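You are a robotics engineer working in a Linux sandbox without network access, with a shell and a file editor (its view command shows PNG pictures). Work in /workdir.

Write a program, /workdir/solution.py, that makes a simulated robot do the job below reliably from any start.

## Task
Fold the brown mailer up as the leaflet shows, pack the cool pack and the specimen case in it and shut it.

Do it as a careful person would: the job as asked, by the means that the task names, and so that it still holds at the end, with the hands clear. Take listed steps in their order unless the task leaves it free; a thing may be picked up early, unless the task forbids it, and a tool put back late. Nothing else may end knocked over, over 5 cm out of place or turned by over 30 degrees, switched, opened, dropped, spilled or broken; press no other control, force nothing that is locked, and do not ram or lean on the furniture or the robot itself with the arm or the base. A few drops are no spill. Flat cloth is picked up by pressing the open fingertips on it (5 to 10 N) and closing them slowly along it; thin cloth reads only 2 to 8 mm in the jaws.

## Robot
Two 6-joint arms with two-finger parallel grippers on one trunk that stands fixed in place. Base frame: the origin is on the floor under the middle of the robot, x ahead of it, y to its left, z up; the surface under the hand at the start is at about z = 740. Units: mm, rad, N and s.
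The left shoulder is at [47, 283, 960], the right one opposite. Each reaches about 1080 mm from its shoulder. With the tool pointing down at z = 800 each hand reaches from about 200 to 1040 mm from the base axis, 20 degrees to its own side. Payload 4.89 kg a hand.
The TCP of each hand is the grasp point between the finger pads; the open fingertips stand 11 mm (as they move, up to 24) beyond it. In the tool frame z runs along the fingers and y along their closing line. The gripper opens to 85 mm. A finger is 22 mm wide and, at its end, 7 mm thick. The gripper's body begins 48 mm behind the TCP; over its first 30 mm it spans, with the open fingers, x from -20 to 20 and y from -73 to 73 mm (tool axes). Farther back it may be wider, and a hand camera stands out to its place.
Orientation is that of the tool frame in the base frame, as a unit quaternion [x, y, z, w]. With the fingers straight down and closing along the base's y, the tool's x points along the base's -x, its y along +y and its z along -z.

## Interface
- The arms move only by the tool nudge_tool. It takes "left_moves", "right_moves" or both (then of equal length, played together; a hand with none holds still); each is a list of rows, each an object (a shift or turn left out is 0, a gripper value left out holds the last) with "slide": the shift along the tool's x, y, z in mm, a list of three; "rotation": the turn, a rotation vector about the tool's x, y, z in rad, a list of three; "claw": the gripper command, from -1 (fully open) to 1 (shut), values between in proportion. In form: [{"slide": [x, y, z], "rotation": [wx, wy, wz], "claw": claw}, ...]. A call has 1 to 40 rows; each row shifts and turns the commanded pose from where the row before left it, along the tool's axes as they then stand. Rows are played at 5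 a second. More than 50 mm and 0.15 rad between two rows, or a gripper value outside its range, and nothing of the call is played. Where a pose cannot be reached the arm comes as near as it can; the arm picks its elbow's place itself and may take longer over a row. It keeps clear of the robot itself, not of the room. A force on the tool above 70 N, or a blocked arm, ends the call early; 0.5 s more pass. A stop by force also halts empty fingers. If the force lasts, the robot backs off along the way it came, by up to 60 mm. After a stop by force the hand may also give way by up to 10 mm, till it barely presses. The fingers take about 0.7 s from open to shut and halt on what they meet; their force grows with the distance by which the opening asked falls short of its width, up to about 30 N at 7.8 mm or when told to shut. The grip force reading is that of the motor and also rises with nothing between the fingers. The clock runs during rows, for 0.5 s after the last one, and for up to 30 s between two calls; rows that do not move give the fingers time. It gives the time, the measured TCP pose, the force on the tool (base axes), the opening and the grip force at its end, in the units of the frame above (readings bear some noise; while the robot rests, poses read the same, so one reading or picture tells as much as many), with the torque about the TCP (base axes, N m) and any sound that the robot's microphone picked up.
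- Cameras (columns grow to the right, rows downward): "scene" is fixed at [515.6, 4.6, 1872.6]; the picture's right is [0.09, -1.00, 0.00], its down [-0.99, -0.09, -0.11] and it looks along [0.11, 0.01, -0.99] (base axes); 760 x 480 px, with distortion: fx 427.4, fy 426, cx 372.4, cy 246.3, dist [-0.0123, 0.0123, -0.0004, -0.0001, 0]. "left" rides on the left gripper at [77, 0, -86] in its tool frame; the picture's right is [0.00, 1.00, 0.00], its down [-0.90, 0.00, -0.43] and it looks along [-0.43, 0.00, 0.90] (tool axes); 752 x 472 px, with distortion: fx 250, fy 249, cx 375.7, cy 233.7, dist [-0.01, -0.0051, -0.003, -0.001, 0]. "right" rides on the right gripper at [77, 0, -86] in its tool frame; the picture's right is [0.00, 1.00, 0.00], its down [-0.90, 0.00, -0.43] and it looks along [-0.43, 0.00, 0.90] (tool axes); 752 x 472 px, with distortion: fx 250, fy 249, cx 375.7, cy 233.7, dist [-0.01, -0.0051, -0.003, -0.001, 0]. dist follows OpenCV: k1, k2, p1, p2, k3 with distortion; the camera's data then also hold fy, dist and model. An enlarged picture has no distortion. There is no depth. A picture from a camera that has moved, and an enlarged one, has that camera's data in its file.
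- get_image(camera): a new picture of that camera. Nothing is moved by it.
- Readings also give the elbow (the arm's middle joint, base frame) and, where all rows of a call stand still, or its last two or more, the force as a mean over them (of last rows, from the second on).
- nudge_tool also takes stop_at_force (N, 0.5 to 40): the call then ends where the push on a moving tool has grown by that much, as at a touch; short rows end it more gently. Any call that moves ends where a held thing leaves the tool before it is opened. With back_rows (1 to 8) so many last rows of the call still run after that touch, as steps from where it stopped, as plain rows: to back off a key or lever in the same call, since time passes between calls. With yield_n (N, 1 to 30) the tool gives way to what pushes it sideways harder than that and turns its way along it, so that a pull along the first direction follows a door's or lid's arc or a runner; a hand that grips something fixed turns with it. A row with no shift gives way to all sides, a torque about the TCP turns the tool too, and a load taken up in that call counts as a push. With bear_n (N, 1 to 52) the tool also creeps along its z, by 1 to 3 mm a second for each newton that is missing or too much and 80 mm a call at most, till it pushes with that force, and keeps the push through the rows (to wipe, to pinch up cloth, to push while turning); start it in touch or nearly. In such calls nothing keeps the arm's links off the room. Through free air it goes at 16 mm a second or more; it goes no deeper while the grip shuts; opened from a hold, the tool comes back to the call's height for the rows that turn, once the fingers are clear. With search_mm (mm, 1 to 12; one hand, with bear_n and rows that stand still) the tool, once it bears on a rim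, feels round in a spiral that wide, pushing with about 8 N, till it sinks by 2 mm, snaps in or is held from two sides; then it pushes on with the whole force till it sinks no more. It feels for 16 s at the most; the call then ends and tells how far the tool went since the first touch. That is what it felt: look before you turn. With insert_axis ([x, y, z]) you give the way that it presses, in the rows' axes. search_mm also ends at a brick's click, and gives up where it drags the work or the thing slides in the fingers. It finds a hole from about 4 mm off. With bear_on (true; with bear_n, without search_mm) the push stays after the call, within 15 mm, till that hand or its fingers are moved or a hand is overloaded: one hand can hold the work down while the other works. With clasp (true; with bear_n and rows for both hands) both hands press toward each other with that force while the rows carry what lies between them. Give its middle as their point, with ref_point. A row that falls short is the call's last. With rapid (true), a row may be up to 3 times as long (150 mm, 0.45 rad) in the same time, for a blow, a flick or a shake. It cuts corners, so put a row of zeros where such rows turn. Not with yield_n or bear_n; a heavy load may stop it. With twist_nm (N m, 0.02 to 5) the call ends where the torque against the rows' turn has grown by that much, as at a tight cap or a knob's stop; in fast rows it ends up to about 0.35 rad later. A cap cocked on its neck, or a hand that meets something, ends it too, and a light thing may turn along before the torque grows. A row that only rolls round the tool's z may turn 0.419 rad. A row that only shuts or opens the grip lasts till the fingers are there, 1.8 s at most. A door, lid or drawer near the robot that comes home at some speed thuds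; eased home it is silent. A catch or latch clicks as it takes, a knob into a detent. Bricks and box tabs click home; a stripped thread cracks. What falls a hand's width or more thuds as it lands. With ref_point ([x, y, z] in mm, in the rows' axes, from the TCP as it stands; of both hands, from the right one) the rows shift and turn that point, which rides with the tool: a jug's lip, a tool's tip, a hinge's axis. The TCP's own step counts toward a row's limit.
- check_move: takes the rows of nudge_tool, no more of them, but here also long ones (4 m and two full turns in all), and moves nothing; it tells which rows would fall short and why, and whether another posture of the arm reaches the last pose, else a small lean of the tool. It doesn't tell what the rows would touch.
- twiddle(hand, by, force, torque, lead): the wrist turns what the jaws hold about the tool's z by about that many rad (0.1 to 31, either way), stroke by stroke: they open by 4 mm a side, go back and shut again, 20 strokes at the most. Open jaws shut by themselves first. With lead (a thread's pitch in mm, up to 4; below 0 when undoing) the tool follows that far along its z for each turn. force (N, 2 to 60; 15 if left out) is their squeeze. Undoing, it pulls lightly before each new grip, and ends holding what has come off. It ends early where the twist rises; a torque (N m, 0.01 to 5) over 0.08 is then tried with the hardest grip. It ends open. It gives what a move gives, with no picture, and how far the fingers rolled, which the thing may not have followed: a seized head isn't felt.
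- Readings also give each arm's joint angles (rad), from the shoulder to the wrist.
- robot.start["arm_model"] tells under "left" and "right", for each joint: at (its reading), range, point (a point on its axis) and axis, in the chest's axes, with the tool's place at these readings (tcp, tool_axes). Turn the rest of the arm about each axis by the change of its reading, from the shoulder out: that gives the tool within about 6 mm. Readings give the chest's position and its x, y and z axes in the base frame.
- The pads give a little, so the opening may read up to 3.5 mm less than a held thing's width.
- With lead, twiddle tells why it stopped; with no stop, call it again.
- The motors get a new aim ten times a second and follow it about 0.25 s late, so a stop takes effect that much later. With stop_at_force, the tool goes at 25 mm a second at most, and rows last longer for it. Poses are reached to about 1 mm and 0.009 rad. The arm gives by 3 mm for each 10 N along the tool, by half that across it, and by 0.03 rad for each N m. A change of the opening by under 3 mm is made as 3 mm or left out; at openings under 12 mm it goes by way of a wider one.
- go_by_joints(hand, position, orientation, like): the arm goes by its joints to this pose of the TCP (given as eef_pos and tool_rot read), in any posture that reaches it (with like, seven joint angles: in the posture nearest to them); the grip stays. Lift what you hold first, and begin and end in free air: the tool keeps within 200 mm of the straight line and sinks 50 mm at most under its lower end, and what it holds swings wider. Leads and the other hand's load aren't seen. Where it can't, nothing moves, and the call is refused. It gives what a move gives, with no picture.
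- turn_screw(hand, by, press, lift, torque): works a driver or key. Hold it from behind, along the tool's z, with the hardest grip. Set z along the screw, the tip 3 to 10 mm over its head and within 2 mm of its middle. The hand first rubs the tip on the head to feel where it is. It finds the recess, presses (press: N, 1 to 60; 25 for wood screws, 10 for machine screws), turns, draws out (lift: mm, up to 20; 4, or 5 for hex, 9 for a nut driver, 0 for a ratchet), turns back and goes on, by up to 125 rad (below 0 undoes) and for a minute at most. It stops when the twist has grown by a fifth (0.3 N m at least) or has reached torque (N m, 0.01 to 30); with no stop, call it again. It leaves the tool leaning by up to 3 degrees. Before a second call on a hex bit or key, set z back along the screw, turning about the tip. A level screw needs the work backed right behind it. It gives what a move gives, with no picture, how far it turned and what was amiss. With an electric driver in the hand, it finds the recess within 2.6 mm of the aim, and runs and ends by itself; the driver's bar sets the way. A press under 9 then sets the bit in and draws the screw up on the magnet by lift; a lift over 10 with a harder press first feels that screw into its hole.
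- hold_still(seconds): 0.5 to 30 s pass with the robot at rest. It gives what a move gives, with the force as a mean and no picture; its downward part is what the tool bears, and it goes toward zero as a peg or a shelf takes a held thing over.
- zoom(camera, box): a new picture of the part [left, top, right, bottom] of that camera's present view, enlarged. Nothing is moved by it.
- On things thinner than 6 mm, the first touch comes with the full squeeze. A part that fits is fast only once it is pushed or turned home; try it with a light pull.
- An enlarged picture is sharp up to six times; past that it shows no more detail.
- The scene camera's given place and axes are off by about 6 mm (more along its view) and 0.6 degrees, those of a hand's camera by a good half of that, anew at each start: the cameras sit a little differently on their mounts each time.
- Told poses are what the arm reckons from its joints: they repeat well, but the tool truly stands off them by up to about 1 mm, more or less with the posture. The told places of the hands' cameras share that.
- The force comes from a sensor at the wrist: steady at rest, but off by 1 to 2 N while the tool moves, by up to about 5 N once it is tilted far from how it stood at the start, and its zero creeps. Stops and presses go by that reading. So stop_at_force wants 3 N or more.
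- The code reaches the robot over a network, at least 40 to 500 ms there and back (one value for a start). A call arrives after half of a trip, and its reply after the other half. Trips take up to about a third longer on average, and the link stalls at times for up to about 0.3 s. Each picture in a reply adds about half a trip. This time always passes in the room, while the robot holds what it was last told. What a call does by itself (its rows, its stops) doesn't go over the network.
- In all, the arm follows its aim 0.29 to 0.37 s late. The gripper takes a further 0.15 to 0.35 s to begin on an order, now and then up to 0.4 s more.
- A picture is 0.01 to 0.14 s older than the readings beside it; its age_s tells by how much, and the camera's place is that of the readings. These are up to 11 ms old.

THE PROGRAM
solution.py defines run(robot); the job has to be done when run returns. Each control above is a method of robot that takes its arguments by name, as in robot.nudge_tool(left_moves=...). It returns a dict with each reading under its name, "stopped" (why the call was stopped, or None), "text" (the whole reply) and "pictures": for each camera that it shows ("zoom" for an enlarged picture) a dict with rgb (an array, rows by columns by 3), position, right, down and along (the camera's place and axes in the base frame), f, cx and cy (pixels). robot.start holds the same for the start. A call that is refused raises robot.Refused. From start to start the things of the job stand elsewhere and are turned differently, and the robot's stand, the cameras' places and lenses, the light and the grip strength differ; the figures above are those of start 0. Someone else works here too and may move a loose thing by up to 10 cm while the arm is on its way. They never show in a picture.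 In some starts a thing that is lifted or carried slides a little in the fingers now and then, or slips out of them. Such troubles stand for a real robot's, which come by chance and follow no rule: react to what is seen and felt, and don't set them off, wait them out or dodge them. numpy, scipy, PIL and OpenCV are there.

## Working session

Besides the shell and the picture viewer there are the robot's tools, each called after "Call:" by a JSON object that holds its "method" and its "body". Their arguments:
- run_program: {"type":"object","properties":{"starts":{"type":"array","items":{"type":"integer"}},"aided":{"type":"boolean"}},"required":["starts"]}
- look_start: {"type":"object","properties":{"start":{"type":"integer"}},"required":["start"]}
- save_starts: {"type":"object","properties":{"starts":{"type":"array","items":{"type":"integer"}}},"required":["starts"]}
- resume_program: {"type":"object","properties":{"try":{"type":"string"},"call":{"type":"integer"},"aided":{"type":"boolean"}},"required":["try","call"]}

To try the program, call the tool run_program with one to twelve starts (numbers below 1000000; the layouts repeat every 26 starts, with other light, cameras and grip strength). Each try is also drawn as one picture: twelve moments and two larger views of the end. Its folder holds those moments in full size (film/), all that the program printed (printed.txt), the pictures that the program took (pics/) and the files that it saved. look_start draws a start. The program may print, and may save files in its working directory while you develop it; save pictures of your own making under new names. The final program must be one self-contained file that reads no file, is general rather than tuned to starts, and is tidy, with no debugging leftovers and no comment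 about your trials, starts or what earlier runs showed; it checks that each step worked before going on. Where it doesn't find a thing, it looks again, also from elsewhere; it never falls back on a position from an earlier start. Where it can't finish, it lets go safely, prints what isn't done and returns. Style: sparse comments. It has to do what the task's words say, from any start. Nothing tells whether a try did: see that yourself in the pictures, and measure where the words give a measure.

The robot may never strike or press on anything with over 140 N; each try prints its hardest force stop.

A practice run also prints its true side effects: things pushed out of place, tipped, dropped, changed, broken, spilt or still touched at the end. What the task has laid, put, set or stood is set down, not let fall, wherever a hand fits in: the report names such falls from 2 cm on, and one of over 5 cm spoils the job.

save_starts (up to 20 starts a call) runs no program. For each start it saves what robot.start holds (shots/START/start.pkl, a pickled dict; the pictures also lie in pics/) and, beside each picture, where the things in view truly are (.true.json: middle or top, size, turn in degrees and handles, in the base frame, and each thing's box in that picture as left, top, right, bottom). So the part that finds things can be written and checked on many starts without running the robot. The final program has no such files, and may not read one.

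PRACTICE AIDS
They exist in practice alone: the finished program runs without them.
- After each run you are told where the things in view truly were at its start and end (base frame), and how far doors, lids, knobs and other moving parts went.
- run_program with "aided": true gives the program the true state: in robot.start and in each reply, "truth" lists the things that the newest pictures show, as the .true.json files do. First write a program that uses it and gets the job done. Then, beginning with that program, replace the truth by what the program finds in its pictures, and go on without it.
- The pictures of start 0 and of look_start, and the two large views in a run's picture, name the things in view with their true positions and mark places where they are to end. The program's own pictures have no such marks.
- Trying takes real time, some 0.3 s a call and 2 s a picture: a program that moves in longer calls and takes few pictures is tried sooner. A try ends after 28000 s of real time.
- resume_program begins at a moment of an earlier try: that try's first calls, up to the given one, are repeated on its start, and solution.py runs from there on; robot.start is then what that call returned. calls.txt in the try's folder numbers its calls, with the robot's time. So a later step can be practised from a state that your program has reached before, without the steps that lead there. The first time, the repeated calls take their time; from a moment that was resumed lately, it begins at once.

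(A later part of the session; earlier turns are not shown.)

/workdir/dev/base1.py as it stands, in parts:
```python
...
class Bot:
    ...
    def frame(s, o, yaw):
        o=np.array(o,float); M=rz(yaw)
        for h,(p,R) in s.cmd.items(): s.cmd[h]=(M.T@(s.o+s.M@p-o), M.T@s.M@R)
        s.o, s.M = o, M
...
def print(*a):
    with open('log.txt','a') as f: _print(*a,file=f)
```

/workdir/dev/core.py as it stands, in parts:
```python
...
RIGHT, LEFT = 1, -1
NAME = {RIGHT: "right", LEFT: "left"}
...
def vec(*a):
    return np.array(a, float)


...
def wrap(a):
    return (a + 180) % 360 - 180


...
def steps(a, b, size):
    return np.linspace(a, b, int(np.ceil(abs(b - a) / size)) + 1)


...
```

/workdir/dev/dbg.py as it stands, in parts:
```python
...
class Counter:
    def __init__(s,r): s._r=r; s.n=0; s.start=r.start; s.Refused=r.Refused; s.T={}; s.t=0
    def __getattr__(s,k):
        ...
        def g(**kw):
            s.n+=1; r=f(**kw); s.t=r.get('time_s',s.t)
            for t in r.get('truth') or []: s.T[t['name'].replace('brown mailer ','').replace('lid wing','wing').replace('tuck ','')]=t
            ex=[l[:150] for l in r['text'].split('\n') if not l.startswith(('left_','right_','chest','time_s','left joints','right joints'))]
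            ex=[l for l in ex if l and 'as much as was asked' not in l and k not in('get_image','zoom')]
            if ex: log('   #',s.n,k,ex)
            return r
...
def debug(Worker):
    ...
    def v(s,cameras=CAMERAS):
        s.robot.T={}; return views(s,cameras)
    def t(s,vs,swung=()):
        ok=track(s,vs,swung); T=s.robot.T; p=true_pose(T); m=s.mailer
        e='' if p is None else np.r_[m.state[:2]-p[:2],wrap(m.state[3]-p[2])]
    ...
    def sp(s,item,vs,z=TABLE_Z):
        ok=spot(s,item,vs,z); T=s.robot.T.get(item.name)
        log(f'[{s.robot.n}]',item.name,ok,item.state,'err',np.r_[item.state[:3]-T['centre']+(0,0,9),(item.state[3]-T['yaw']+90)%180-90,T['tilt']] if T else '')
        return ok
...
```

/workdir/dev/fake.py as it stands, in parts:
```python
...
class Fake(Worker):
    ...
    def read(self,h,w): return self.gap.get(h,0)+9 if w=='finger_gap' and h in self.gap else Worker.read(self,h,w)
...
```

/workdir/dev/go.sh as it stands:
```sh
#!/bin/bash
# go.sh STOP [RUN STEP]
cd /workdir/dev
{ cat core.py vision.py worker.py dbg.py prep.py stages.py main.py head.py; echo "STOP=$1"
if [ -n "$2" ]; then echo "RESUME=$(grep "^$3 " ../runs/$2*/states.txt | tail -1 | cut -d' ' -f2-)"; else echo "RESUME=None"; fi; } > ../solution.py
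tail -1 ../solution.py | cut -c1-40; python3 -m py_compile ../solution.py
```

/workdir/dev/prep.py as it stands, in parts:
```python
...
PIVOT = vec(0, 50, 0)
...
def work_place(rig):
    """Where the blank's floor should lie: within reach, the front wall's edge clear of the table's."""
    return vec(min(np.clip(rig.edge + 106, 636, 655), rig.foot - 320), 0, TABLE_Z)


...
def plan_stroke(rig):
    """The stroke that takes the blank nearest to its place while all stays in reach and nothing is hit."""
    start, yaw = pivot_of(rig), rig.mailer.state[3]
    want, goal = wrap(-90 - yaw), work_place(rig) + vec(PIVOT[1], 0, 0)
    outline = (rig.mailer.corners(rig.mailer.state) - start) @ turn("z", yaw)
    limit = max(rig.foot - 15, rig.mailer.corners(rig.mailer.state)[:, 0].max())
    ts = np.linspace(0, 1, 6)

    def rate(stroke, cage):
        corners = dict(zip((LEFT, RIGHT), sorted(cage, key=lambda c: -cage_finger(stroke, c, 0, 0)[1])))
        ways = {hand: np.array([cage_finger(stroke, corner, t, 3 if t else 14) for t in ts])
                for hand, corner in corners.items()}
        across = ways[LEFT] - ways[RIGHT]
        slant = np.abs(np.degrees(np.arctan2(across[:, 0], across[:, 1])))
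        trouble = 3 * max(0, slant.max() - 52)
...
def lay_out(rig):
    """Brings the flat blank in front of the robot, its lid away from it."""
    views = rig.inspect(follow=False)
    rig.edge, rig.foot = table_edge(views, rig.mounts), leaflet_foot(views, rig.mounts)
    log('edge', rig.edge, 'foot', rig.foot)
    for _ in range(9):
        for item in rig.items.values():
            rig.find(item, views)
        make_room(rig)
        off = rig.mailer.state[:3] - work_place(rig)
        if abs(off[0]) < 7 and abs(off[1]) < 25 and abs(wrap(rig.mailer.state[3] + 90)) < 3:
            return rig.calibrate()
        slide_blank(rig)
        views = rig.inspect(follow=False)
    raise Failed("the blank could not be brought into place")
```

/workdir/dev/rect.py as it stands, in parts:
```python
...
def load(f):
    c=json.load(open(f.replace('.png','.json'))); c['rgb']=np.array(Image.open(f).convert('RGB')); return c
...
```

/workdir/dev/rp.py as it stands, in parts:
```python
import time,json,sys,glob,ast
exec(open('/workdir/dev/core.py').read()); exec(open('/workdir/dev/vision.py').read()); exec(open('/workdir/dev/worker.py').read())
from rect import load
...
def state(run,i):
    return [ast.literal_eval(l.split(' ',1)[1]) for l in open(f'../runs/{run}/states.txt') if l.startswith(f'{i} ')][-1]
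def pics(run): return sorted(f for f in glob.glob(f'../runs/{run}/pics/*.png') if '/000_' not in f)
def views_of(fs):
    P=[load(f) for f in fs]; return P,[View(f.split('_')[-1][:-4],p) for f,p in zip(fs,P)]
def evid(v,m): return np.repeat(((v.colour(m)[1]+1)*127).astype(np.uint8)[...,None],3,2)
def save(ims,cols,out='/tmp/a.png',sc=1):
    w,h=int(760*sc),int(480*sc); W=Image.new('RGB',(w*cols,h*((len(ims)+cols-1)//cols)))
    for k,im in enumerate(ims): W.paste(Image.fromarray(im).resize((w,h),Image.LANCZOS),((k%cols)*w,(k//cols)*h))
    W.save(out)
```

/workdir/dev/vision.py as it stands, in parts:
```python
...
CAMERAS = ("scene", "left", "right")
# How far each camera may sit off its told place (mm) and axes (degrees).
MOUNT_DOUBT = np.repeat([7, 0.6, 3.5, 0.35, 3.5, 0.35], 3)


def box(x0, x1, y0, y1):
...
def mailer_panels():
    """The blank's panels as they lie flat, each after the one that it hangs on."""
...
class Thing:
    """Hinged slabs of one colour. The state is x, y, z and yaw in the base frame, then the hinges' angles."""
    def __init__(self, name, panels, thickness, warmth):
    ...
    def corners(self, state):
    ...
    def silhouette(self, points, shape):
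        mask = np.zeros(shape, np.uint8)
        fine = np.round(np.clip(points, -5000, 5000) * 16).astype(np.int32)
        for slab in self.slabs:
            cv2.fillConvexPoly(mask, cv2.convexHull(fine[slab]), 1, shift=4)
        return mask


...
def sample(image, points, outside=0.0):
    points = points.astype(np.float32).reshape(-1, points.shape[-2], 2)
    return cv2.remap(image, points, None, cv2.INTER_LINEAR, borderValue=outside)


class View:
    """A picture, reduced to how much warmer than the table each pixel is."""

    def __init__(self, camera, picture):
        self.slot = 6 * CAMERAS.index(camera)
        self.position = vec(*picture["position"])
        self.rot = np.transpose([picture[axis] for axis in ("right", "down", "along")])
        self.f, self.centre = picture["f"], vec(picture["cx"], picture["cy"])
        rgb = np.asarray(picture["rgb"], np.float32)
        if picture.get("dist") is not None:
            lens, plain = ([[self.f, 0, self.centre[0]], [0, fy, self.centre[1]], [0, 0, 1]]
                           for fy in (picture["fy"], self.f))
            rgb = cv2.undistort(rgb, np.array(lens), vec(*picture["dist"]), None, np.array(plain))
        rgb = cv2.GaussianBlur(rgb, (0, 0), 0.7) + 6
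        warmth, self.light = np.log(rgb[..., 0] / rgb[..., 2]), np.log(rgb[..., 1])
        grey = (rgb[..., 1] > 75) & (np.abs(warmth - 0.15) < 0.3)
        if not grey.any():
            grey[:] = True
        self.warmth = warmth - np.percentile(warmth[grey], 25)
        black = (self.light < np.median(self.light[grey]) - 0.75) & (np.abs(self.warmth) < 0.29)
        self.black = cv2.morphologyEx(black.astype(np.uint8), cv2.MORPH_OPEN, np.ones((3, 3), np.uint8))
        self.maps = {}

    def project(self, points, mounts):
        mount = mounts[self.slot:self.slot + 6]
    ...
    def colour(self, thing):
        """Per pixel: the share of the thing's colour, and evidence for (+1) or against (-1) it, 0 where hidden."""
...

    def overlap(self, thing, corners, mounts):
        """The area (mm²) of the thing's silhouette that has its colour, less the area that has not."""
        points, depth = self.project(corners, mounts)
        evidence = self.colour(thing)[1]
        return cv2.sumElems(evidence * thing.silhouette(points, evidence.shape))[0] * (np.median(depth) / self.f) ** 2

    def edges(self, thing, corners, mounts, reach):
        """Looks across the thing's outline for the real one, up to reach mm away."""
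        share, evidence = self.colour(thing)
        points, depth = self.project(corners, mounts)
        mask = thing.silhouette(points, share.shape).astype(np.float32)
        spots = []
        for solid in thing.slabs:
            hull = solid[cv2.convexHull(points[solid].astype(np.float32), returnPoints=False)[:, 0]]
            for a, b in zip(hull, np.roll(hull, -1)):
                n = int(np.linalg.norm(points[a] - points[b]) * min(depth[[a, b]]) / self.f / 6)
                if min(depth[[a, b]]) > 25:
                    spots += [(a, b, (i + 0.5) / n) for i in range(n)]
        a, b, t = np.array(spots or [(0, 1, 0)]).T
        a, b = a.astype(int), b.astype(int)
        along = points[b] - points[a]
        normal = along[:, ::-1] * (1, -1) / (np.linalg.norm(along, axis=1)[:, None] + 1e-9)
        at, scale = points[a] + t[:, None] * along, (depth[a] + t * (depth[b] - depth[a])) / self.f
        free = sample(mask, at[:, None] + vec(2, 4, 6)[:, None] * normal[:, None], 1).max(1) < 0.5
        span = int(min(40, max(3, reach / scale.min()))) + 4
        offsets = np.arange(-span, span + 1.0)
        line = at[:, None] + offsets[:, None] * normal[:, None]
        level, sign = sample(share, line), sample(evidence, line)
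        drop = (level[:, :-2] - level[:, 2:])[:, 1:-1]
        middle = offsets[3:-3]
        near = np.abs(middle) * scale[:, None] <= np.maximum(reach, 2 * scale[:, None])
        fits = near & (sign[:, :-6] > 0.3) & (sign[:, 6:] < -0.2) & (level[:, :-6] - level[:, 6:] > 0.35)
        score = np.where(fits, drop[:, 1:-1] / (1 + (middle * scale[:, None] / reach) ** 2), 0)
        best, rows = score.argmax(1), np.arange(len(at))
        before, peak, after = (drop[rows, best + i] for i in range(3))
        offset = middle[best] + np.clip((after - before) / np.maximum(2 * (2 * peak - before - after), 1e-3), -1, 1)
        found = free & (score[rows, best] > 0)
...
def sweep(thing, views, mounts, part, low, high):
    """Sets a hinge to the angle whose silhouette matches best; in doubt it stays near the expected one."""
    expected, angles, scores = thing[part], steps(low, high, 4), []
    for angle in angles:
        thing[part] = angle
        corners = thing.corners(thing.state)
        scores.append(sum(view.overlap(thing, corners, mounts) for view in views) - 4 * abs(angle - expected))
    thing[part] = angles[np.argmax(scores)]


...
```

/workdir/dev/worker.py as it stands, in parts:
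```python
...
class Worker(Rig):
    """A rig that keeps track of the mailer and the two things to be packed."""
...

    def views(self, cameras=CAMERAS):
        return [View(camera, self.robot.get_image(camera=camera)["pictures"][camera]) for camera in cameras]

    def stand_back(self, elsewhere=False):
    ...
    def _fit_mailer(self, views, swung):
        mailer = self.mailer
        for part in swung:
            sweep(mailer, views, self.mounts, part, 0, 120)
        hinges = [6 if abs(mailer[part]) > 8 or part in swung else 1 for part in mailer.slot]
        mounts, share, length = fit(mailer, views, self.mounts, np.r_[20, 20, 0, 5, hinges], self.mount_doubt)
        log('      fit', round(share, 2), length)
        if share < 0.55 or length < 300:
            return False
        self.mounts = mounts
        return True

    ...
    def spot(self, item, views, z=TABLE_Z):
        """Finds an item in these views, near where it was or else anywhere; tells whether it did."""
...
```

View /tmp/a.png

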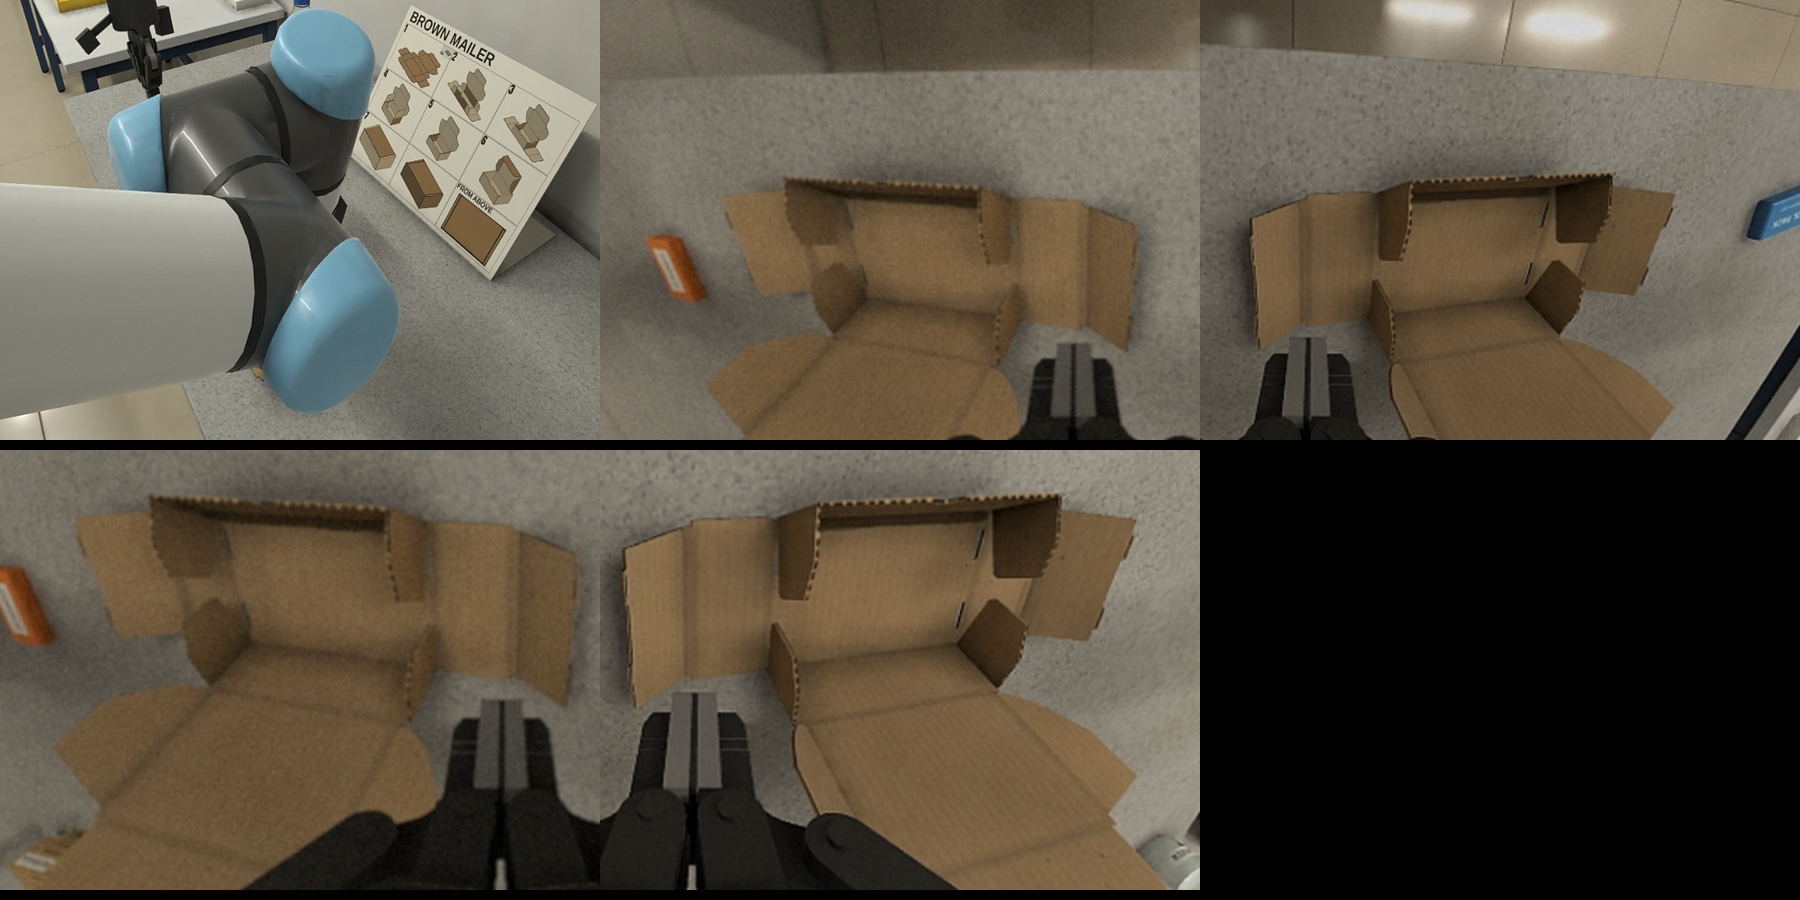

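```bash
cd /workdir/dev; python3 - <<'E'
s=open('vision.py').read()
s=s.replace('''    def __init__(self, camera, picture):
        self.slot''','''    def __init__(self, camera, picture, arms=()):
        self.slot''')
s=s.replace('''        self.maps = {}

    def project''','''        for (u, v), depth in (self.project(point, 0 * MOUNT_DOUBT) for point in arms):
            if depth > 1.3 * ARM_RADIUS:
                cv2.circle(self.black, (int(u), int(v)), int(self.f * ARM_RADIUS / depth), 1, cv2.FILLED)
        self.maps = {}

    def project''')
s=s.replace('''3.5, 0.35], 3)
''','''3.5, 0.35], 3)
ARM_RADIUS = 62
''')
old=s[s.index('    def overlap('):s.index('        free = sample(mask, at')]
new='''    def overlap(self, thing, corners, mounts):
        """The area (mm²) of the thing's silhouette that has its colour, less the area that has not."""
        evidence = self.colour(thing)[1]
        mask = thing.silhouette(self.project(corners, mounts)[0], evidence.shape)
        return cv2.sumElems(evidence * mask)[0] * (self.project(thing.state[:3], mounts)[1] / self.f) ** 2

    def rims(self, thing, corners, mounts):
        """Spots every 6 mm round each slab: corner numbers a and b, share t of the way, pixel, normal, mm per pixel."""
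        points, depth = self.project(corners, mounts)
        spots = []
        for solid in thing.slabs:
            hull = solid[cv2.convexHull(points[solid].astype(np.float32), returnPoints=False)[:, 0]]
            for a, b in zip(hull, np.roll(hull, -1)):
                n = int(np.linalg.norm(points[a] - points[b]) * min(depth[[a, b]]) / self.f / 6)
                if min(depth[[a, b]]) > 25:
                    spots += [(a, b, (i + 0.5) / n) for i in range(n)]
        a, b, t = np.array(spots or [(0, 1, 0)]).T
        a, b = a.astype(int), b.astype(int)
        along = points[b] - points[a]
        normal = along[:, ::-1] * (1, -1) / (np.linalg.norm(along, axis=1)[:, None] + 1e-9)
        return a, b, t, points[a] + t[:, None] * along, normal, (depth[a] + t * (depth[b] - depth[a])) / self.f

    def contrast(self, thing, corners, mounts):
        """How much of the slabs' rims (mm) lies on steps in brightness."""
        at, normal = self.rims(thing, corners, mounts)[3:5]
        line = at[:, None] + vec(-2, 2)[:, None] * normal[:, None]
        step = np.abs(np.diff(sample(self.light, line))[:, 0])
        seen = np.abs(sample(self.colour(thing)[1], line)).min(1) > 0.5
        return 6 * np.sum((np.minimum(step / 0.25, 1) - 0.25)[seen])

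    def edges(self, thing, corners, mounts, reach):
        """Looks across the thing's outline for the real one, up to reach mm away."""
        share, evidence = self.colour(thing)
        mask = thing.silhouette(self.project(corners, mounts)[0], share.shape).astype(np.float32)
        a, b, t, at, normal, scale = self.rims(thing, corners, mounts)
'''
s=s.replace(old,new)
open('vision.py','w').write(s)
E
cat > t2.py <<'E'
from rp import *
run='040_start17'; S=state(run,9); fs=pics(run)
m=Thing('mailer',mailer_panels(),3,0.36); m.state=np.array(S['mailer']); m['front wall']=72; mo=np.array(S['mounts'])
for idx in (slice(-6,-3),slice(-9,-6),slice(-3,None)):
  P,V=views_of([f for f in fs[idx] if 'scene' not in f]); print([f[-13:] for f in fs[idx]])
  for part in ('front wall','right front ear','left front ear','right back ear','left back ear','right inner wall'):
    a0=m[part]; A=np.arange(0,125,6); o=[];c=[]
    t0=time.process_time()
    for a in A:
        m[part]=a; k=m.corners(m.state); o.append(sum(v.overlap(m,k,mo) for v in V)); c.append(sum(v.contrast(m,k,mo) for v in V))
    m[part]=a0; print(part,round(a0),round(time.process_time()-t0,1),A[np.argmax(o)],A[np.argmax(c)]); print('  ',np.round((np.array(o)-max(o))/10).astype(int)); print('  ',np.round(np.array(c)-max(c)).astype(int))
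E
python3 t2.py
```

```text
['267_scene.png', '/268_left.png', '269_right.png']
front wall 72 0.2 72 72
   [-2941 -2896 -2823 -2690 -2514 -2311 -2051 -1761 -1446 -1103  -746  -375     0  -249  -298  -300  -301  -304  -306  -310  -313]
   [-667 -631 -641 -654 -648 -637 -616 -584 -574 -540 -467 -318    0 -154 -232 -449 -503 -552 -575 -616 -625]
right front ear 84 0.2 84 84
   [-95 -57 -29 -18 -12  -7  -5  -4  -3  -3  -2  -2  -1  -1   0   0   0   0   0  -1  -1]
   [-101 -111 -107 -122 -116 -119 -123 -121 -136 -126 -118 -117  -97  -80    0   -8  -72  -86  -89  -90 -103]
left front ear 84 0.2 102 90
   [-88 -54 -31 -20 -15 -10  -8  -6  -5  -4  -3  -3  -2  -1  -1  -1   0   0   0  -1  -1]
   [-106 -102 -118 -123 -137 -121 -130 -135 -130 -125 -128 -111  -89  -67  -11    0  -56  -75  -92 -107 -108]
right back ear 84 0.2 84 84
   [-270 -259 -246 -229 -205 -177 -146 -115  -85  -56  -38  -23  -16   -8    0   -7  -18  -29  -41  -52  -66]
   [-129 -130 -130 -142 -152 -145 -139 -137 -133 -133 -119 -105  -78   -1    0  -58  -97 -103  -95  -89  -97]
left back ear 84 0.2 84 78
   [-294 -279 -262 -241 -219 -189 -160 -127  -96  -69  -39  -21  -16   -7    0   -7  -17  -28  -39  -50  -63]
   [-128 -127 -126 -130 -134 -128 -118 -128 -128 -115 -112  -96  -50    0  -18  -29  -93 -102  -87  -95 -110]
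right inner wall 39 0.2 42 42
   [ -577  -501  -419  -327  -223  -116   -24     0  -114  -233  -345  -451  -546  -626  -654  -716  -785  -851  -921  -992 -1064]
   [ -82  -72  -56  -38  -54  -55  -56    0  -89 -112 -111 -115  -91  -81  -73 -110 -101 -107  -97  -89  -86]
['258_right.png', '262_scene.png', '263_right.png']
front wall 72 0.2 72 72
   [-3226 -3162 -3050 -2902 -2700 -2431 -2153 -1854 -1513 -1156  -780  -391     0  -113  -142  -143  -143  -144  -146  -148  -149]
   [-683 -657 -671 -651 -684 -659 -637 -644 -601 -550 -481 -347    0  -19 -246 -416 -483 -512 -543 -597 -603]
right front ear 84 0.2 30 84
   [-75 -26  -6   0   0   0   0  -1   0   0   0   0   0   0   0   0   0   0   0   0   0]
   [-134 -144 -144 -150 -144 -138 -141 -141 -142 -134 -130 -118  -88  -79    0  -10 -111 -153 -144 -144 -145]
left front ear 84 0.2 102 90
   [-52 -40 -21 -13 -10  -8  -7  -5  -4  -3  -3  -2  -2  -1  -1   0   0   0   0  -1  -1]
   [-110 -120 -127 -152 -176 -172 -194 -189 -177 -184 -188 -195 -149  -99  -25    0  -57  -81  -97 -140 -123]
right back ear 84 0.2 120 78
   [-465 -429 -391 -348 -297 -246 -192 -145  -94  -52  -13   -4   -4   -2   -2   -2   -2   -1    0    0    0]
   [-137 -145 -163 -173 -182 -189 -160 -155 -136 -139 -112  -94  -69    0  -14  -95 -107 -111 -115 -122 -131]
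left back ear 84 0.2 84 84
   [ -77  -85  -93 -101 -103 -102  -95  -87  -76  -63  -54  -41  -25  -11    0   -4  -16  -31  -48  -65  -82]
   [-108 -118 -111  -98  -86  -89  -94  -89  -94  -96  -90  -88  -72  -10    0   -5  -73  -84  -77  -68  -74]
right inner wall 39 0.2 42 12
   [ -494  -458  -402  -326  -232  -131   -34     0  -175  -361  -541  -719  -880  -962  -969  -998 -1020 -1033 -1049 -1056 -1056]
   [ -46  -23    0   -7  -17  -76 -101  -45 -167 -196 -190 -179 -133  -98  -92 -146 -140 -149 -131 -117 -104]
['271_scene.png', '/272_left.png', '273_right.png']
front wall 72 0.2 120 78
   [-3509 -3413 -3259 -3067 -2824 -2562 -2260 -1921 -1573 -1201  -813  -409   -19    -9    -8    -7    -6    -5    -3    -2     0]
   [-632 -635 -652 -662 -666 -699 -682 -692 -676 -633 -547 -434  -53    0 -312 -438 -444 -469 -487 -555 -578]
right front ear 84 0.2 18 84
   [-29 -13  -2   0   0   0   0   0   0   0   0   0   0   0   0   0   0   0   0   0   0]
   [ -68 -105 -115 -111 -130 -126 -122 -121 -127 -129 -124 -115 -102  -77    0   -6  -75  -98 -106  -90 -102]
left front ear 84 0.2 18 90
   [-29 -16  -3   0   0   0   0   0   0   0   0   0   0   0   0   0   0   0   0   0   0]
   [ -75  -91 -111 -118 -132 -119 -137 -134 -141 -146 -136 -123  -98  -88  -32    0  -60  -82  -92 -128 -118]
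right back ear 84 0.2 84 84
   [-306 -292 -281 -261 -237 -210 -184 -150 -115  -81  -56  -43  -27  -14    0   -7  -20  -33  -50  -65  -84]
   [-124 -135 -145 -144 -153 -153 -140 -137 -130 -136 -111 -107  -88  -11    0  -55  -88  -95  -90  -82  -91]
left back ear 84 0.2 84 84
   [-309 -296 -282 -263 -241 -214 -182 -148 -119  -87  -56  -39  -28  -14    0   -8  -22  -36  -53  -68  -86]
   [-122 -128 -134 -118 -105 -105 -104 -104 -104  -97  -84  -80  -61   -2    0  -11  -70  -83  -86  -73  -94]
right inner wall 39 0.2 36 42
   [ -593  -487  -383  -274  -157   -65     0   -12  -111  -206  -301  -374  -447  -502  -571  -651  -743  -831  -931 -1021 -1122]
   [ -37  -26   -6  -38  -42  -52  -39    0  -74  -96  -88  -71  -32  -57  -92  -99 -100  -94  -87  -81  -73]
```

```bash
cd /workdir/dev; python3 - <<'E'
s=open('vision.py').read()
s=s.replace('''    """Sets a hinge to the angle whose silhouette matches best; in doubt it stays near the expected one."""
    expected, angles, scores = thing[part], steps(low, high, 4), []
''','''    """Sets a hinge to the angle that matches the views best; in doubt it stays near the expected one."""
    expected, angles, scores = thing[part], steps(low, high, 3), []
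''')
s=s.replace('''        scores.append(sum(view.overlap(thing, corners, mounts) for view in views) - 4 * abs(angle - expected))
''','''        match = sum(view.overlap(thing, corners, mounts) + 8 * view.contrast(thing, corners, mounts) for view in views)
        scores.append(match - 4 * abs(angle - expected))
''')
open('vision.py','w').write(s)
s=open('worker.py').read()
s=s.replace('''    def views(self, cameras=CAMERAS):
        return [View(camera, self.robot.get_image(camera=camera)["pictures"][camera]) for camera in cameras]
''','''    def arm_points(self, hand):
        """Points along an arm's links, in the base frame."""
        model = self.robot.start["arm_model"][NAME[hand]]
        rot, at, joints = np.transpose(self.last["chest axes"]), vec(*self.last["chest position"]), []
        for angle, zero, point, axis in zip(self.read(hand, "joint angles"), model["at"], model["point"], model["axis"]):
            joints.append(at + rot @ point)
            rot = rot @ Rotation.from_rotvec(vec(*axis) * (angle - zero)).as_matrix()
            at = joints[-1] - rot @ point
        return [p for a, b in zip(joints, joints[1:]) for p in np.linspace(a, b, 2 + int(np.linalg.norm(b - a) / 25))]

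    def views(self, cameras=CAMERAS):
        arms = self.arm_points(LEFT) + self.arm_points(RIGHT)
        return [View(camera, self.robot.get_image(camera=camera)["pictures"][camera], arms) for camera in cameras]
''')
s=s.replace("hinges = [6 if abs(mailer[part]) > 8 or part in swung else 1 for part in mailer.slot]","hinges = [4 if abs(mailer[part]) > 8 else 1 for part in mailer.slot]")
open('worker.py','w').write(s)
s=open('prep.py').read()
s=s.replace('''    want, goal = wrap(-90 - yaw), work_place(rig) + vec(PIVOT[1], 0, 0)
''','''    want, goal = wrap(-90 - yaw), work_place(rig) + vec(PIVOT[1], 0, 0)
    # The blank trails the fingers by their slack.
    goal[0] += np.clip(goal[0] - start[0], -5, 5)
''')
s=s.replace("abs(off[0]) < 7 and abs(off[1]) < 25 and abs(wrap(rig.mailer.state[3] + 90)) < 3","abs(off[0]) < 8 and abs(off[1]) < 25 and abs(wrap(rig.mailer.state[3] + 90)) < 4")
open('prep.py','w').write(s)
s=open('dbg.py').read()
s=s.replace("s.T={}; s.t=0","s.T={}; s.t=0; s.k=0")
s=s.replace("s.n+=1; r=f(**kw);","s.n+=1; s.k+=k=='get_image'; r=f(**kw);")
s=s.replace('''        s.robot.T={}; return views(s,cameras)
    def t(s,vs,swung=()):
        ok=track''','''        s.robot.T={}; k=s.robot.k; vs=views(s,cameras); arms=np.round(s.arm_points(LEFT)+s.arm_points(RIGHT)).tolist()
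        for i,v in enumerate(vs): v.k=k+i; v.arms=arms
        return vs
    def rec(s,kind,th,vs,**kw):
        import json
        with open('cases.txt','a') as f: print(json.dumps(dict(kind=kind,n=s.robot.n,name=th.name,state=th.state.tolist(),mounts=s.mounts.tolist(),doubt=s.mount_doubt,k=[v.k for v in vs],arms=[v.arms for v in vs],T=s.robot.T,**kw)),file=f)
    def t(s,vs,swung=()):
        rec(s,'track',s.mailer,vs,swung=list(swung))
        ok=track''')
s=s.replace('''        ok=spot(s,item,vs,z)''','''        rec(s,'spot',item,vs,z=z)
        ok=spot(s,item,vs,z)''')
open('dbg.py','w').write(s)
E
cat > t3.py <<'E'
from rp import *
import pickle
class R: pass
ims=[]
for n in (17,5,7):
    r=R(); r.start=pickle.load(open(f'../shots/{n}/start.pkl','rb')); r.get_image=lambda camera:r.start
    w=Worker(r); V=w.views(); ims+=[r.start['pictures']['scene']['rgb'],evid(V[0],w.mailer),evid(V[1],w.mailer)]
save(ims,3,sc=0.6)
E
python3 t3.py; python3 -c "
import json
t=json.load(open('../shots/17/pics/000_left.true.json')); print(len(t['things']), [x['name'] for x in t['things']])"
```

```text
16 ['brown mailer', 'cool pack', 'brown mailer inside', 'specimen case', 'brown mailer right inner wall', 'brown mailer right wall top', 'brown mailer right front ear', 'brown mailer right outer wall', 'brown mailer right back ear', 'brown mailer left front ear', 'brown mailer left inner wall', 'brown mailer front wall', 'brown mailer left wall top', 'brown mailer left outer wall', 'brown mailer right lid wing', 'brown mailer back wall']
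```

View /tmp/a.png

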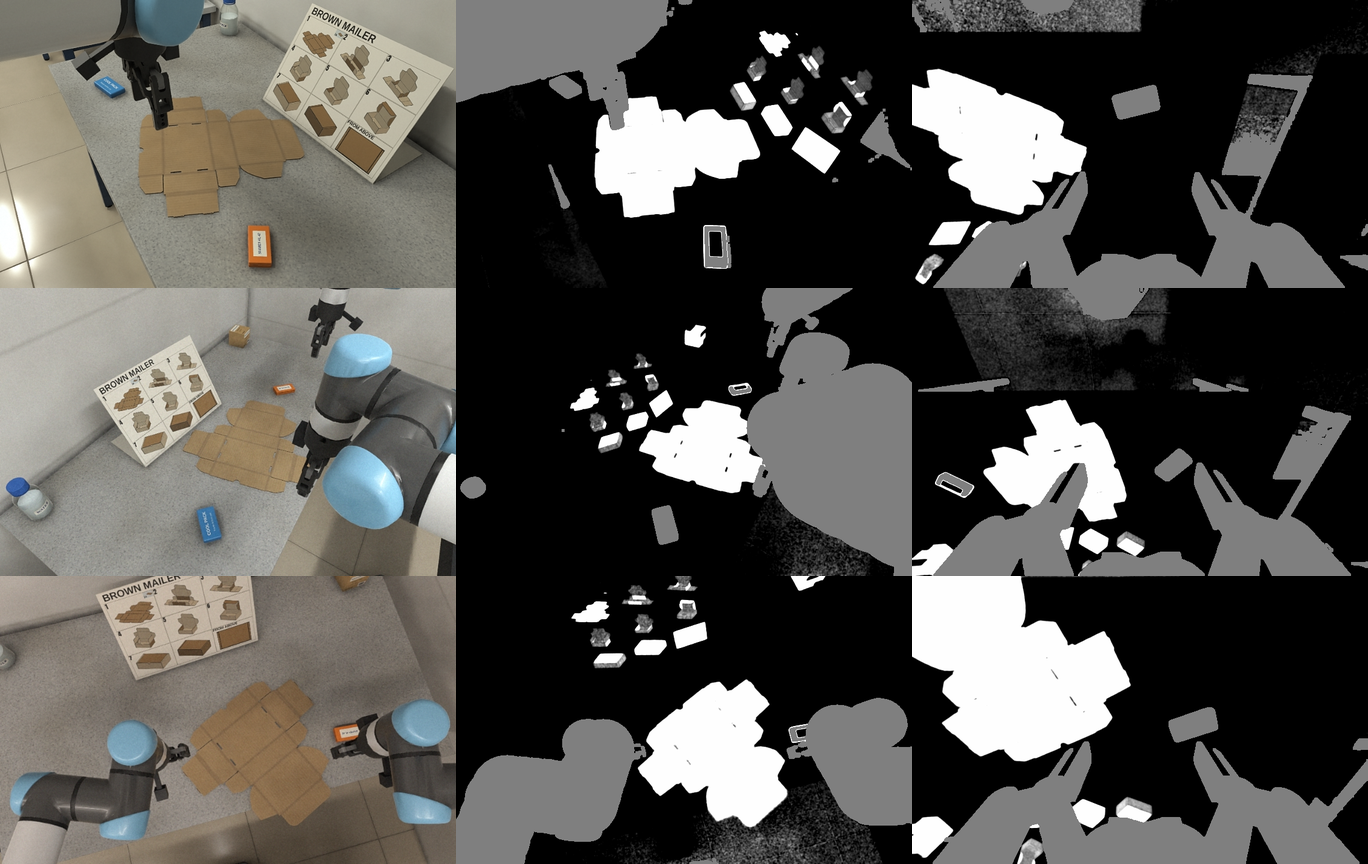

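```bash
cd /workdir/dev; ./go.sh None
```

```text
RESUME=None
```

Call:
{"method": "run_program", "body": {"starts": [2,5,8,17], "aided": true}}

```text
start 2: the program ran to its end; ended at 799 s after 415 calls; force stops 0; side effects: none; picture: runs/041_start2/film.png
truly, at the start (base frame, mm): brown mailer middle [646.0, -74.0, 741.0], turned -97.0 degrees; cool pack middle [779.0, 266.0, 749.0], turned -133.0 degrees; brown mailer inside top [650.0, -74.0, 743.0], turned -97.0 degrees; specimen case middle [857.0, -325.0, 749.0], turned 19.0 degrees; brown mailer right inner wall middle [623.0, -269.0, 741.0], turned to 0.0 degrees (shut 90.0, open 0.0); brown mailer left inner wall middle [669.0, 121.0, 741.0], turned to 0.0 degrees (shut 90.0, open 0.0); brown mailer right wall top middle [627.0, -236.0, 741.0], turned to 0.0 degrees (shut 90.0, open 0.0); brown mailer left wall top middle [665.0, 88.0, 741.0], turned to 0.0 degrees (shut 90.0, open 0.0); brown mailer right front ear middle [541.0, -185.0, 741.0], turned to -0.0 degrees (shut 90.0, open 0.0); brown mailer right outer wall middle [631.0, -202.0, 741.0], turned to 0.0 degrees (shut 90.0, open 0.0); brown mailer left outer wall middle [661.0, 54.0, 741.0], turned to 0.0 degrees (shut 90.0, open 0.0); brown mailer left front ear middle [570.0, 58.0, 741.0], turned to -0.0 degrees (shut 90.0, open 0.0); brown mailer left back ear middle [750.0, 37.0, 741.0], turned to 0.0 degrees (shut 90.0, open 0.0); brown mailer right back ear middle [721.0, -206.0, 741.0], turned to 0.0 degrees (shut 90.0, open 0.0); brown mailer front wall middle [555.0, -63.0, 741.0], turned to 0.0 degrees (shut 90.0, open 0.0); brown mailer left lid wing middle [841.0, 13.0, 741.0], turned to 0.0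 degrees (shut 90.0, open 0.0)
truly, at the end (base frame, mm): brown mailer middle [646.0, -4.0, 741.0], turned -91.0 degrees; cool pack middle [647.0, 45.0, 752.0], turned -180.0 degrees; specimen case middle [647.0, -26.0, 752.0], turned -1.0 degrees; brown mailer left wall top middle [648.0, 91.0, 803.0], turned to 86.4 degrees (shut 90.0, open 0.0); brown mailer right wall top middle [643.0, -99.0, 803.0], turned to 84.7 degrees (shut 90.0, open 0.0); brown mailer left lid wing middle [644.0, 82.0, 808.0], turned to 94.6 degrees (shut 90.0, open 0.0); brown mailer right lid wing middle [640.0, -89.0, 808.0], turned to 94.7 degrees (shut 90.0, open 0.0); brown mailer left outer wall middle [648.0, 95.0, 772.0], turned to 89.6 degrees (shut 90.0, open 0.0); brown mailer right outer wall middle [643.0, -102.0, 772.0], turned to 89.6 degrees (shut 90.0, open 0.0); brown mailer right inner wall middle [643.0, -95.0, 773.0], turned to 94.6 degrees (shut 90.0, open 0.0); brown mailer left inner wall middle [648.0, 88.0, 773.0], turned to 92.9 degrees (shut 90.0, open 0.0); brown mailer tuck flap middle [593.0, -2.0, 827.0], turned to 102.4 degrees (shut 90.0, open 0.0); brown mailer lid middle [653.0, -4.0, 828.0], turned to 64.5 degrees (shut 90.0, open 0.0); brown mailer front wall middle [584.0, -2.0, 772.0], turned to 89.4 degrees (shut 90.0, open 0.0); brown mailer back wall middle [707.0, -5.0, 772.0], turned to 90.2 degrees (shut 90.0, open 0.0)
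truly, parts that move: brown mailer right inner wall turns from 90 (shut) to 0 (open) degrees: 0 at the start, 0 to 123.3 on the way, 94.6 at the end; brown mailer left inner wall turns from 90 (shut) to 0 (open) degrees: 0 at the start, 0 to 124.6 on the way, 92.9 at the end; brown mailer right wall top turns from 90 (shut) to 0 (open) degrees: 0 at the start, -0.9 to 86.1 on the way, 84.7 at the end; brown mailer left wall top turns from 90 (shut) to 0 (open) degrees: 0 at the start, -1.1 to 87.8 on the way, 86.4 at the end; brown mailer right front ear turns from 90 (shut) to 0 (open) degrees: -0 at the start, -0 to 148.3 on the way, 89.5 at the end; brown mailer right outer wall turns from 90 (shut) to 0 (open) degrees: 0 at the start, -0.1 to 92.1 on the way, 89.6 at the end; brown mailer left outer wall turns from 90 (shut) to 0 (open) degrees: 0 at the start, -0.1 to 90.5 on the way, 89.6 at the end; brown mailer left front ear turns from 90 (shut) to 0 (open) degrees: -0 at the start, -0 to 151.1 on the way, 89.5 at the end

start 5: the program ran to its end; ended at 604 s after 301 calls; force stops 0; side effects: specimen box right roll is still touched; specimen box left side is still touched; specimen box left inner is still touched; picture: runs/041_start5/film.png
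truly, at the start (base frame, mm): brown mailer middle [774.0, -14.0, 741.0], turned -167.0 degrees; cool pack middle [739.0, 275.0, 749.0], turned -42.0 degrees; brown mailer inside top [775.0, -17.0, 743.0], turned -167.0 degrees; specimen case middle [817.0, -422.0, 749.0], turned 47.0 degrees; brown mailer right lid wing middle [709.0, -217.0, 741.0], turned to 0.0 degrees (shut 90.0, open 0.0); brown mailer right front ear middle [635.0, 47.0, 741.0], turned to -0.0 degrees (shut 90.0, open 0.0); brown mailer tuck flap middle [835.0, -276.0, 741.0], turned to -0.0 degrees (shut 90.0, open 0.0); brown mailer lid middle [816.0, -191.0, 741.0], turned to -0.0 degrees (shut 90.0, open 0.0); brown mailer right back ear middle [676.0, -130.0, 741.0], turned to 0.0 degrees (shut 90.0, open 0.0); brown mailer right inner wall middle [583.0, -58.0, 741.0], turned to 0.0 degrees (shut 90.0, open 0.0); brown mailer right wall top middle [616.0, -50.0, 741.0], turned to 0.0 degrees (shut 90.0, open 0.0); brown mailer front wall middle [754.0, 76.0, 741.0], turned to 0.0 degrees (shut 90.0, open 0.0); brown mailer back wall middle [795.0, -103.0, 741.0], turned to -0.0 degrees (shut 90.0, open 0.0); brown mailer right outer wall middle [649.0, -43.0, 741.0], turned to 0.0 degrees (shut 90.0, open 0.0); brown mailer left lid wing middle [923.0, -168.0, 741.0], turned to 0.0 degrees (shut 90.0, open 0.0); brown mailer left back ear middle [914.0, -74.0, 741.0], turned to 0.0 degrees (shut 90.0, open 0.0)
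truly, at the end (base frame, mm): brown mailer middle [649.0, -3.0, 742.0], turned -92.0 degrees; cool pack middle [747.0, 401.0, 749.0], turned 0.0 degrees; brown mailer inside top [653.0, -3.0, 744.0], turned -92.0 degrees; specimen case middle [817.0, -422.0, 749.0], turned 47.0 degrees; brown mailer left inner wall middle [652.0, 89.0, 776.0], turned to 108.8 degrees (shut 90.0, open 0.0); brown mailer left outer wall middle [652.0, 95.0, 773.0], turned to 90.0 degrees (shut 90.0, open 0.0); brown mailer left wall top middle [653.0, 92.0, 805.0], turned to 71.4 degrees (shut 90.0, open 0.0); brown mailer right wall top middle [646.0, -98.0, 803.0], turned to 93.7 degrees (shut 90.0, open 0.0); brown mailer left front ear middle [617.0, 93.0, 773.0], turned to 89.6 degrees (shut 90.0, open 0.0); brown mailer left back ear middle [687.0, 91.0, 772.0], turned to 89.6 degrees (shut 90.0, open 0.0); brown mailer right outer wall middle [646.0, -101.0, 773.0], turned to 89.5 degrees (shut 90.0, open 0.0); brown mailer right inner wall middle [646.0, -94.0, 773.0], turned to 85.6 degrees (shut 90.0, open 0.0); brown mailer right front ear middle [611.0, -97.0, 773.0], turned to 89.5 degrees (shut 90.0, open 0.0); brown mailer right back ear middle [681.0, -99.0, 772.0], turned to 89.5 degrees (shut 90.0, open 0.0); brown mailer right lid wing middle [702.0, -111.0, 864.0], turned to 32.1 degrees (shut 90.0, open 0.0); brown mailer front wall middle [587.0, -1.0, 774.0], turned to 88.2 degrees (shut 90.0, open 0.0)
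truly, parts that move: brown mailer right lid wing turns from 90 (shut) to 0 (open) degrees: 0 at the start, 0 to 69.1 on the way, 32.1 at the end; brown mailer right front ear turns from 90 (shut) to 0 (open) degrees: -0 at the start, -0 to 149.3 on the way, 89.5 at the end; brown mailer tuck flap turns from 90 (shut) to 0 (open) degrees: -0 at the start, -0 to 0.1 on the way, 0.1 at the end; brown mailer lid turns from 90 (shut) to 0 (open) degrees: -0 at the start, -1.2 to 6.9 on the way, -1.1 at the end; brown mailer right back ear turns from 90 (shut) to 0 (open) degrees: 0 at the start, -2.2 to 145.8 on the way, 89.5 at the end; brown mailer right inner wall turns from 90 (shut) to 0 (open) degrees: 0 at the start, 0 to 124.4 on the way, 85.6 at the end; brown mailer right wall top turns from 90 (shut) to 0 (open) degrees: 0 at the start, -1 to 95 on the way, 93.7 at the end; brown mailer front wall turns from 90 (shut) to 0 (open) degrees: 0 at the start, 0 to 133.2 on the way, 88.2 at the end
FAILED tabs

start 8: the program ran to its end; ended at 778 s after 436 calls; force stops 0; side effects: none; picture: runs/041_start8/film.png
truly, at the start (base frame, mm): brown mailer middle [787.0, 37.0, 741.0], turned 16.0 degrees; cool pack middle [789.0, 413.0, 749.0], turned 41.0 degrees; brown mailer inside top [786.0, 41.0, 743.0], turned 16.0 degrees; specimen case middle [823.0, -297.0, 749.0], turned 20.0 degrees; brown mailer tuck flap middle [714.0, 296.0, 741.0], turned to -0.0 degrees (shut 90.0, open 0.0); brown mailer lid middle [738.0, 213.0, 741.0], turned to -0.0 degrees (shut 90.0, open 0.0); brown mailer left lid wing middle [632.0, 184.0, 741.0], turned to 0.0 degrees (shut 90.0, open 0.0); brown mailer right lid wing middle [843.0, 244.0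, 741.0], turned to 0.0 degrees (shut 90.0, open 0.0); brown mailer left front ear middle [694.0, -83.0, 741.0], turned to -0.0 degrees (shut 90.0, open 0.0); brown mailer back wall middle [762.0, 126.0, 741.0], turned to -0.0 degrees (shut 90.0, open 0.0); brown mailer left inner wall middle [598.0, -16.0, 741.0], turned to 0.0 degrees (shut 90.0, open 0.0); brown mailer left wall top middle [630.0, -7.0, 741.0], turned to 0.0 degrees (shut 90.0, open 0.0); brown mailer left outer wall middle [663.0, 2.0, 741.0], turned to 0.0 degrees (shut 90.0, open 0.0); brown mailer left back ear middle [645.0, 92.0, 741.0], turned to 0.0 degrees (shut 90.0, open 0.0); brown mailer right back ear middle [880.0, 158.0, 741.0], turned to 0.0 degrees (shut 90.0, open 0.0); brown mailer front wall middle [812.0, -51.0, 741.0], turned to 0.0 degrees (shut 90.0, open 0.0)
truly, at the end (base frame, mm): brown mailer middle [663.0, -1.0, 741.0], turned -87.0 degrees; brown mailer left wall top middle [657.0, 94.0, 803.0], turned to 83.4 degrees (shut 90.0, open 0.0); brown mailer right wall top middle [668.0, -96.0, 803.0], turned to 82.6 degrees (shut 90.0, open 0.0); brown mailer left outer wall middle [657.0, 98.0, 772.0], turned to 89.6 degrees (shut 90.0, open 0.0); brown mailer right outer wall middle [668.0, -99.0, 772.0], turned to 89.6 degrees (shut 90.0, open 0.0); brown mailer left lid wing middle [658.0, 85.0, 778.0], turned to 93.9 degrees (shut 90.0, open 0.0); brown mailer left inner wall middle [657.0, 91.0, 773.0], turned to 95.9 degrees (shut 90.0, open 0.0); brown mailer right lid wing middle [668.0, -86.0, 778.0], turned to 94.4 degrees (shut 90.0, open 0.0); brown mailer right inner wall middle [668.0, -92.0, 773.0], turned to 96.7 degrees (shut 90.0, open 0.0); brown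 mailer lid middle [663.0, -1.0, 800.0], turned to 91.1 degrees (shut 90.0, open 0.0); brown mailer front wall middle [601.0, -4.0, 772.0], turned to 89.5 degrees (shut 90.0, open 0.0); brown mailer tuck flap middle [604.0, -4.0, 771.0], turned to 88.5 degrees (shut 90.0, open 0.0); brown mailer back wall middle [724.0, 3.0, 772.0], turned to 90.8 degrees (shut 90.0, open 0.0)
truly, parts that move: brown mailer tuck flap turns from 90 (shut) to 0 (open) degrees: -0 at the start, -0 to 123.9 on the way, 88.5 at the end; brown mailer lid turns from 90 (shut) to 0 (open) degrees: -0 at the start, -2.2 to 91.1 on the way, 91.1 at the end; brown mailer left lid wing turns from 90 (shut) to 0 (open) degrees: 0 at the start, 0 to 161.6 on the way, 93.9 at the end; brown mailer right lid wing turns from 90 (shut) to 0 (open) degrees: 0 at the start, 0 to 160.7 on the way, 94.4 at the end; brown mailer left front ear turns from 90 (shut) to 0 (open) degrees: -0 at the start, -0 to 151 on the way, 89.5 at the end; brown mailer back wall turns from 90 (shut) to 0 (open) degrees: -0 at the start, -0 to 135.8 on the way, 90.8 at the end; brown mailer left inner wall turns from 90 (shut) to 0 (open) degrees: 0 at the start, 0 to 124.6 on the way, 95.9 at the end; brown mailer left wall top turns from 90 (shut) to 0 (open) degrees: 0 at the start, -1.2 to 84.9 on the way, 83.4 at the end

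start 17: the program ran to its end; ended at 491 s after 251 calls; force stops 0; side effects: specimen box right roll is still touched; picture: runs/041_start17/film.png
truly, at the start (base frame, mm): brown mailer middle [702.0, 129.0, 741.0], turned -113.0 degrees; cool pack middle [615.0, 495.0, 749.0], turned -76.0 degrees; brown mailer inside top [706.0, 128.0, 743.0], turned -113.0 degrees; specimen case middle [691.0, -221.0, 749.0], turned 58.0 degrees; brown mailer right inner wall middle [627.0, -52.0, 741.0], turned to 0.0 degrees (shut 90.0, open 0.0); brown mailer right wall top middle [640.0, -21.0, 741.0], turned to 0.0 degrees (shut 90.0, open 0.0); brown mailer right front ear middle [572.0, 52.0, 741.0], turned to -0.0 degrees (shut 90.0, open 0.0); brown mailer right outer wall middle [653.0, 10.0, 741.0], turned to 0.0 degrees (shut 90.0, open 0.0); brown mailer right back ear middle [739.0, -18.0, 741.0], turned to 0.0 degrees (shut 90.0, open 0.0); brown mailer left front ear middle [666.0, 277.0, 741.0], turned to -0.0 degrees (shut 90.0, open 0.0); brown mailer left inner wall middle [778.0, 310.0, 741.0], turned to 0.0 degrees (shut 90.0, open 0.0); brown mailer front wall middle [618.0, 165.0, 741.0], turned to 0.0 degrees (shut 90.0, open 0.0); brown mailer left wall top middle [765.0, 280.0, 741.0], turned to 0.0 degrees (shut 90.0, open 0.0); brown mailer left outer wall middle [752.0, 249.0, 741.0], turned to 0.0 degrees (shut 90.0, open 0.0); brown mailer right lid wing middle [830.0, -42.0, 741.0], turned to 0.0 degrees (shut 90.0, open 0.0); brown mailer back wall middle [787.0, 94.0, 741.0], turned to -0.0 degrees (shut 90.0, open 0.0)
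truly, at the end (base frame, mm): brown mailer middle [638.0, 5.0, 742.0], turned -89.0 degrees; cool pack middle [615.0, 495.0, 749.0], turned -76.0 degrees; brown mailer inside top [642.0, 5.0, 743.0], turned -89.0 degrees; specimen case middle [700.0, -400.0, 749.0], turned 0.0 degrees; brown mailer back wall middle [701.0, 6.0, 772.0], turned to 88.2 degrees (shut 90.0, open 0.0); brown mailer front wall middle [575.0, 4.0, 772.0], turned to 87.7 degrees (shut 90.0, open 0.0); brown mailer right inner wall middle [639.0, -87.0, 772.0], turned to 85.4 degrees (shut 90.0, open 0.0); brown mailer right outer wall middle [639.0, -94.0, 772.0], turned to 89.6 degrees (shut 90.0, open 0.0); brown mailer right wall top middle [639.0, -90.0, 802.0], turned to 95.0 degrees (shut 90.0, open 0.0); brown mailer right back ear middle [674.0, -90.0, 772.0], turned to 89.5 degrees (shut 90.0, open 0.0); brown mailer right front ear middle [604.0, -91.0, 772.0], turned to 89.5 degrees (shut 90.0, open 0.0); brown mailer lid middle [705.0, 6.0, 862.0], turned to -1.5 degrees (shut 90.0, open 0.0); brown mailer left front ear middle [602.0, 101.0, 772.0], turned to 87.1 degrees (shut 90.0, open 0.0); brown mailer left back ear middle [672.0, 103.0, 772.0], turned to 83.1 degrees (shut 90.0, open 0.0); brown mailer right lid wing middle [691.0, -98.0, 864.0], turned to 43.7 degrees (shut 90.0, open 0.0); brown mailer left outer wall middle [637.0, 128.0, 760.0], turned to 36.3 degrees (shut 90.0, open 0.0)
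truly, parts that move: brown mailer right inner wall turns from 90 (shut) to 0 (open) degrees: 0 at the start, 0 to 124.1 on the way, 85.4 at the end; brown mailer right wall top turns from 90 (shut) to 0 (open) degrees: 0 at the start, -0.9 to 95 on the way, 95 at the end; brown mailer right front ear turns from 90 (shut) to 0 (open) degrees: -0 at the start, -0 to 149.6 on the way, 89.5 at the end; brown mailer right outer wall turns from 90 (shut) to 0 (open) degrees: 0 at the start, -0.1 to 90.5 on the way, 89.6 at the end; brown mailer right back ear turns from 90 (shut) to 0 (open) degrees: 0 at the start, -2.5 to 145.1 on the way, 89.5 at the end; brown mailer left front ear turns from 90 (shut) to 0 (open) degrees: -0 at the start, -0 to 152.2 on the way, 87.1 at the end; brown mailer left inner wall turns from 90 (shut) to 0 (open) degrees: 0 at the start, 0 to 82.3 on the way, 33.6 at the end; brown mailer front wall turns from 90 (shut) to 0 (open) degrees: 0 at the start, 0 to 132.7 on the way, 87.7 at the end
FAILED a pose is out of reach
```

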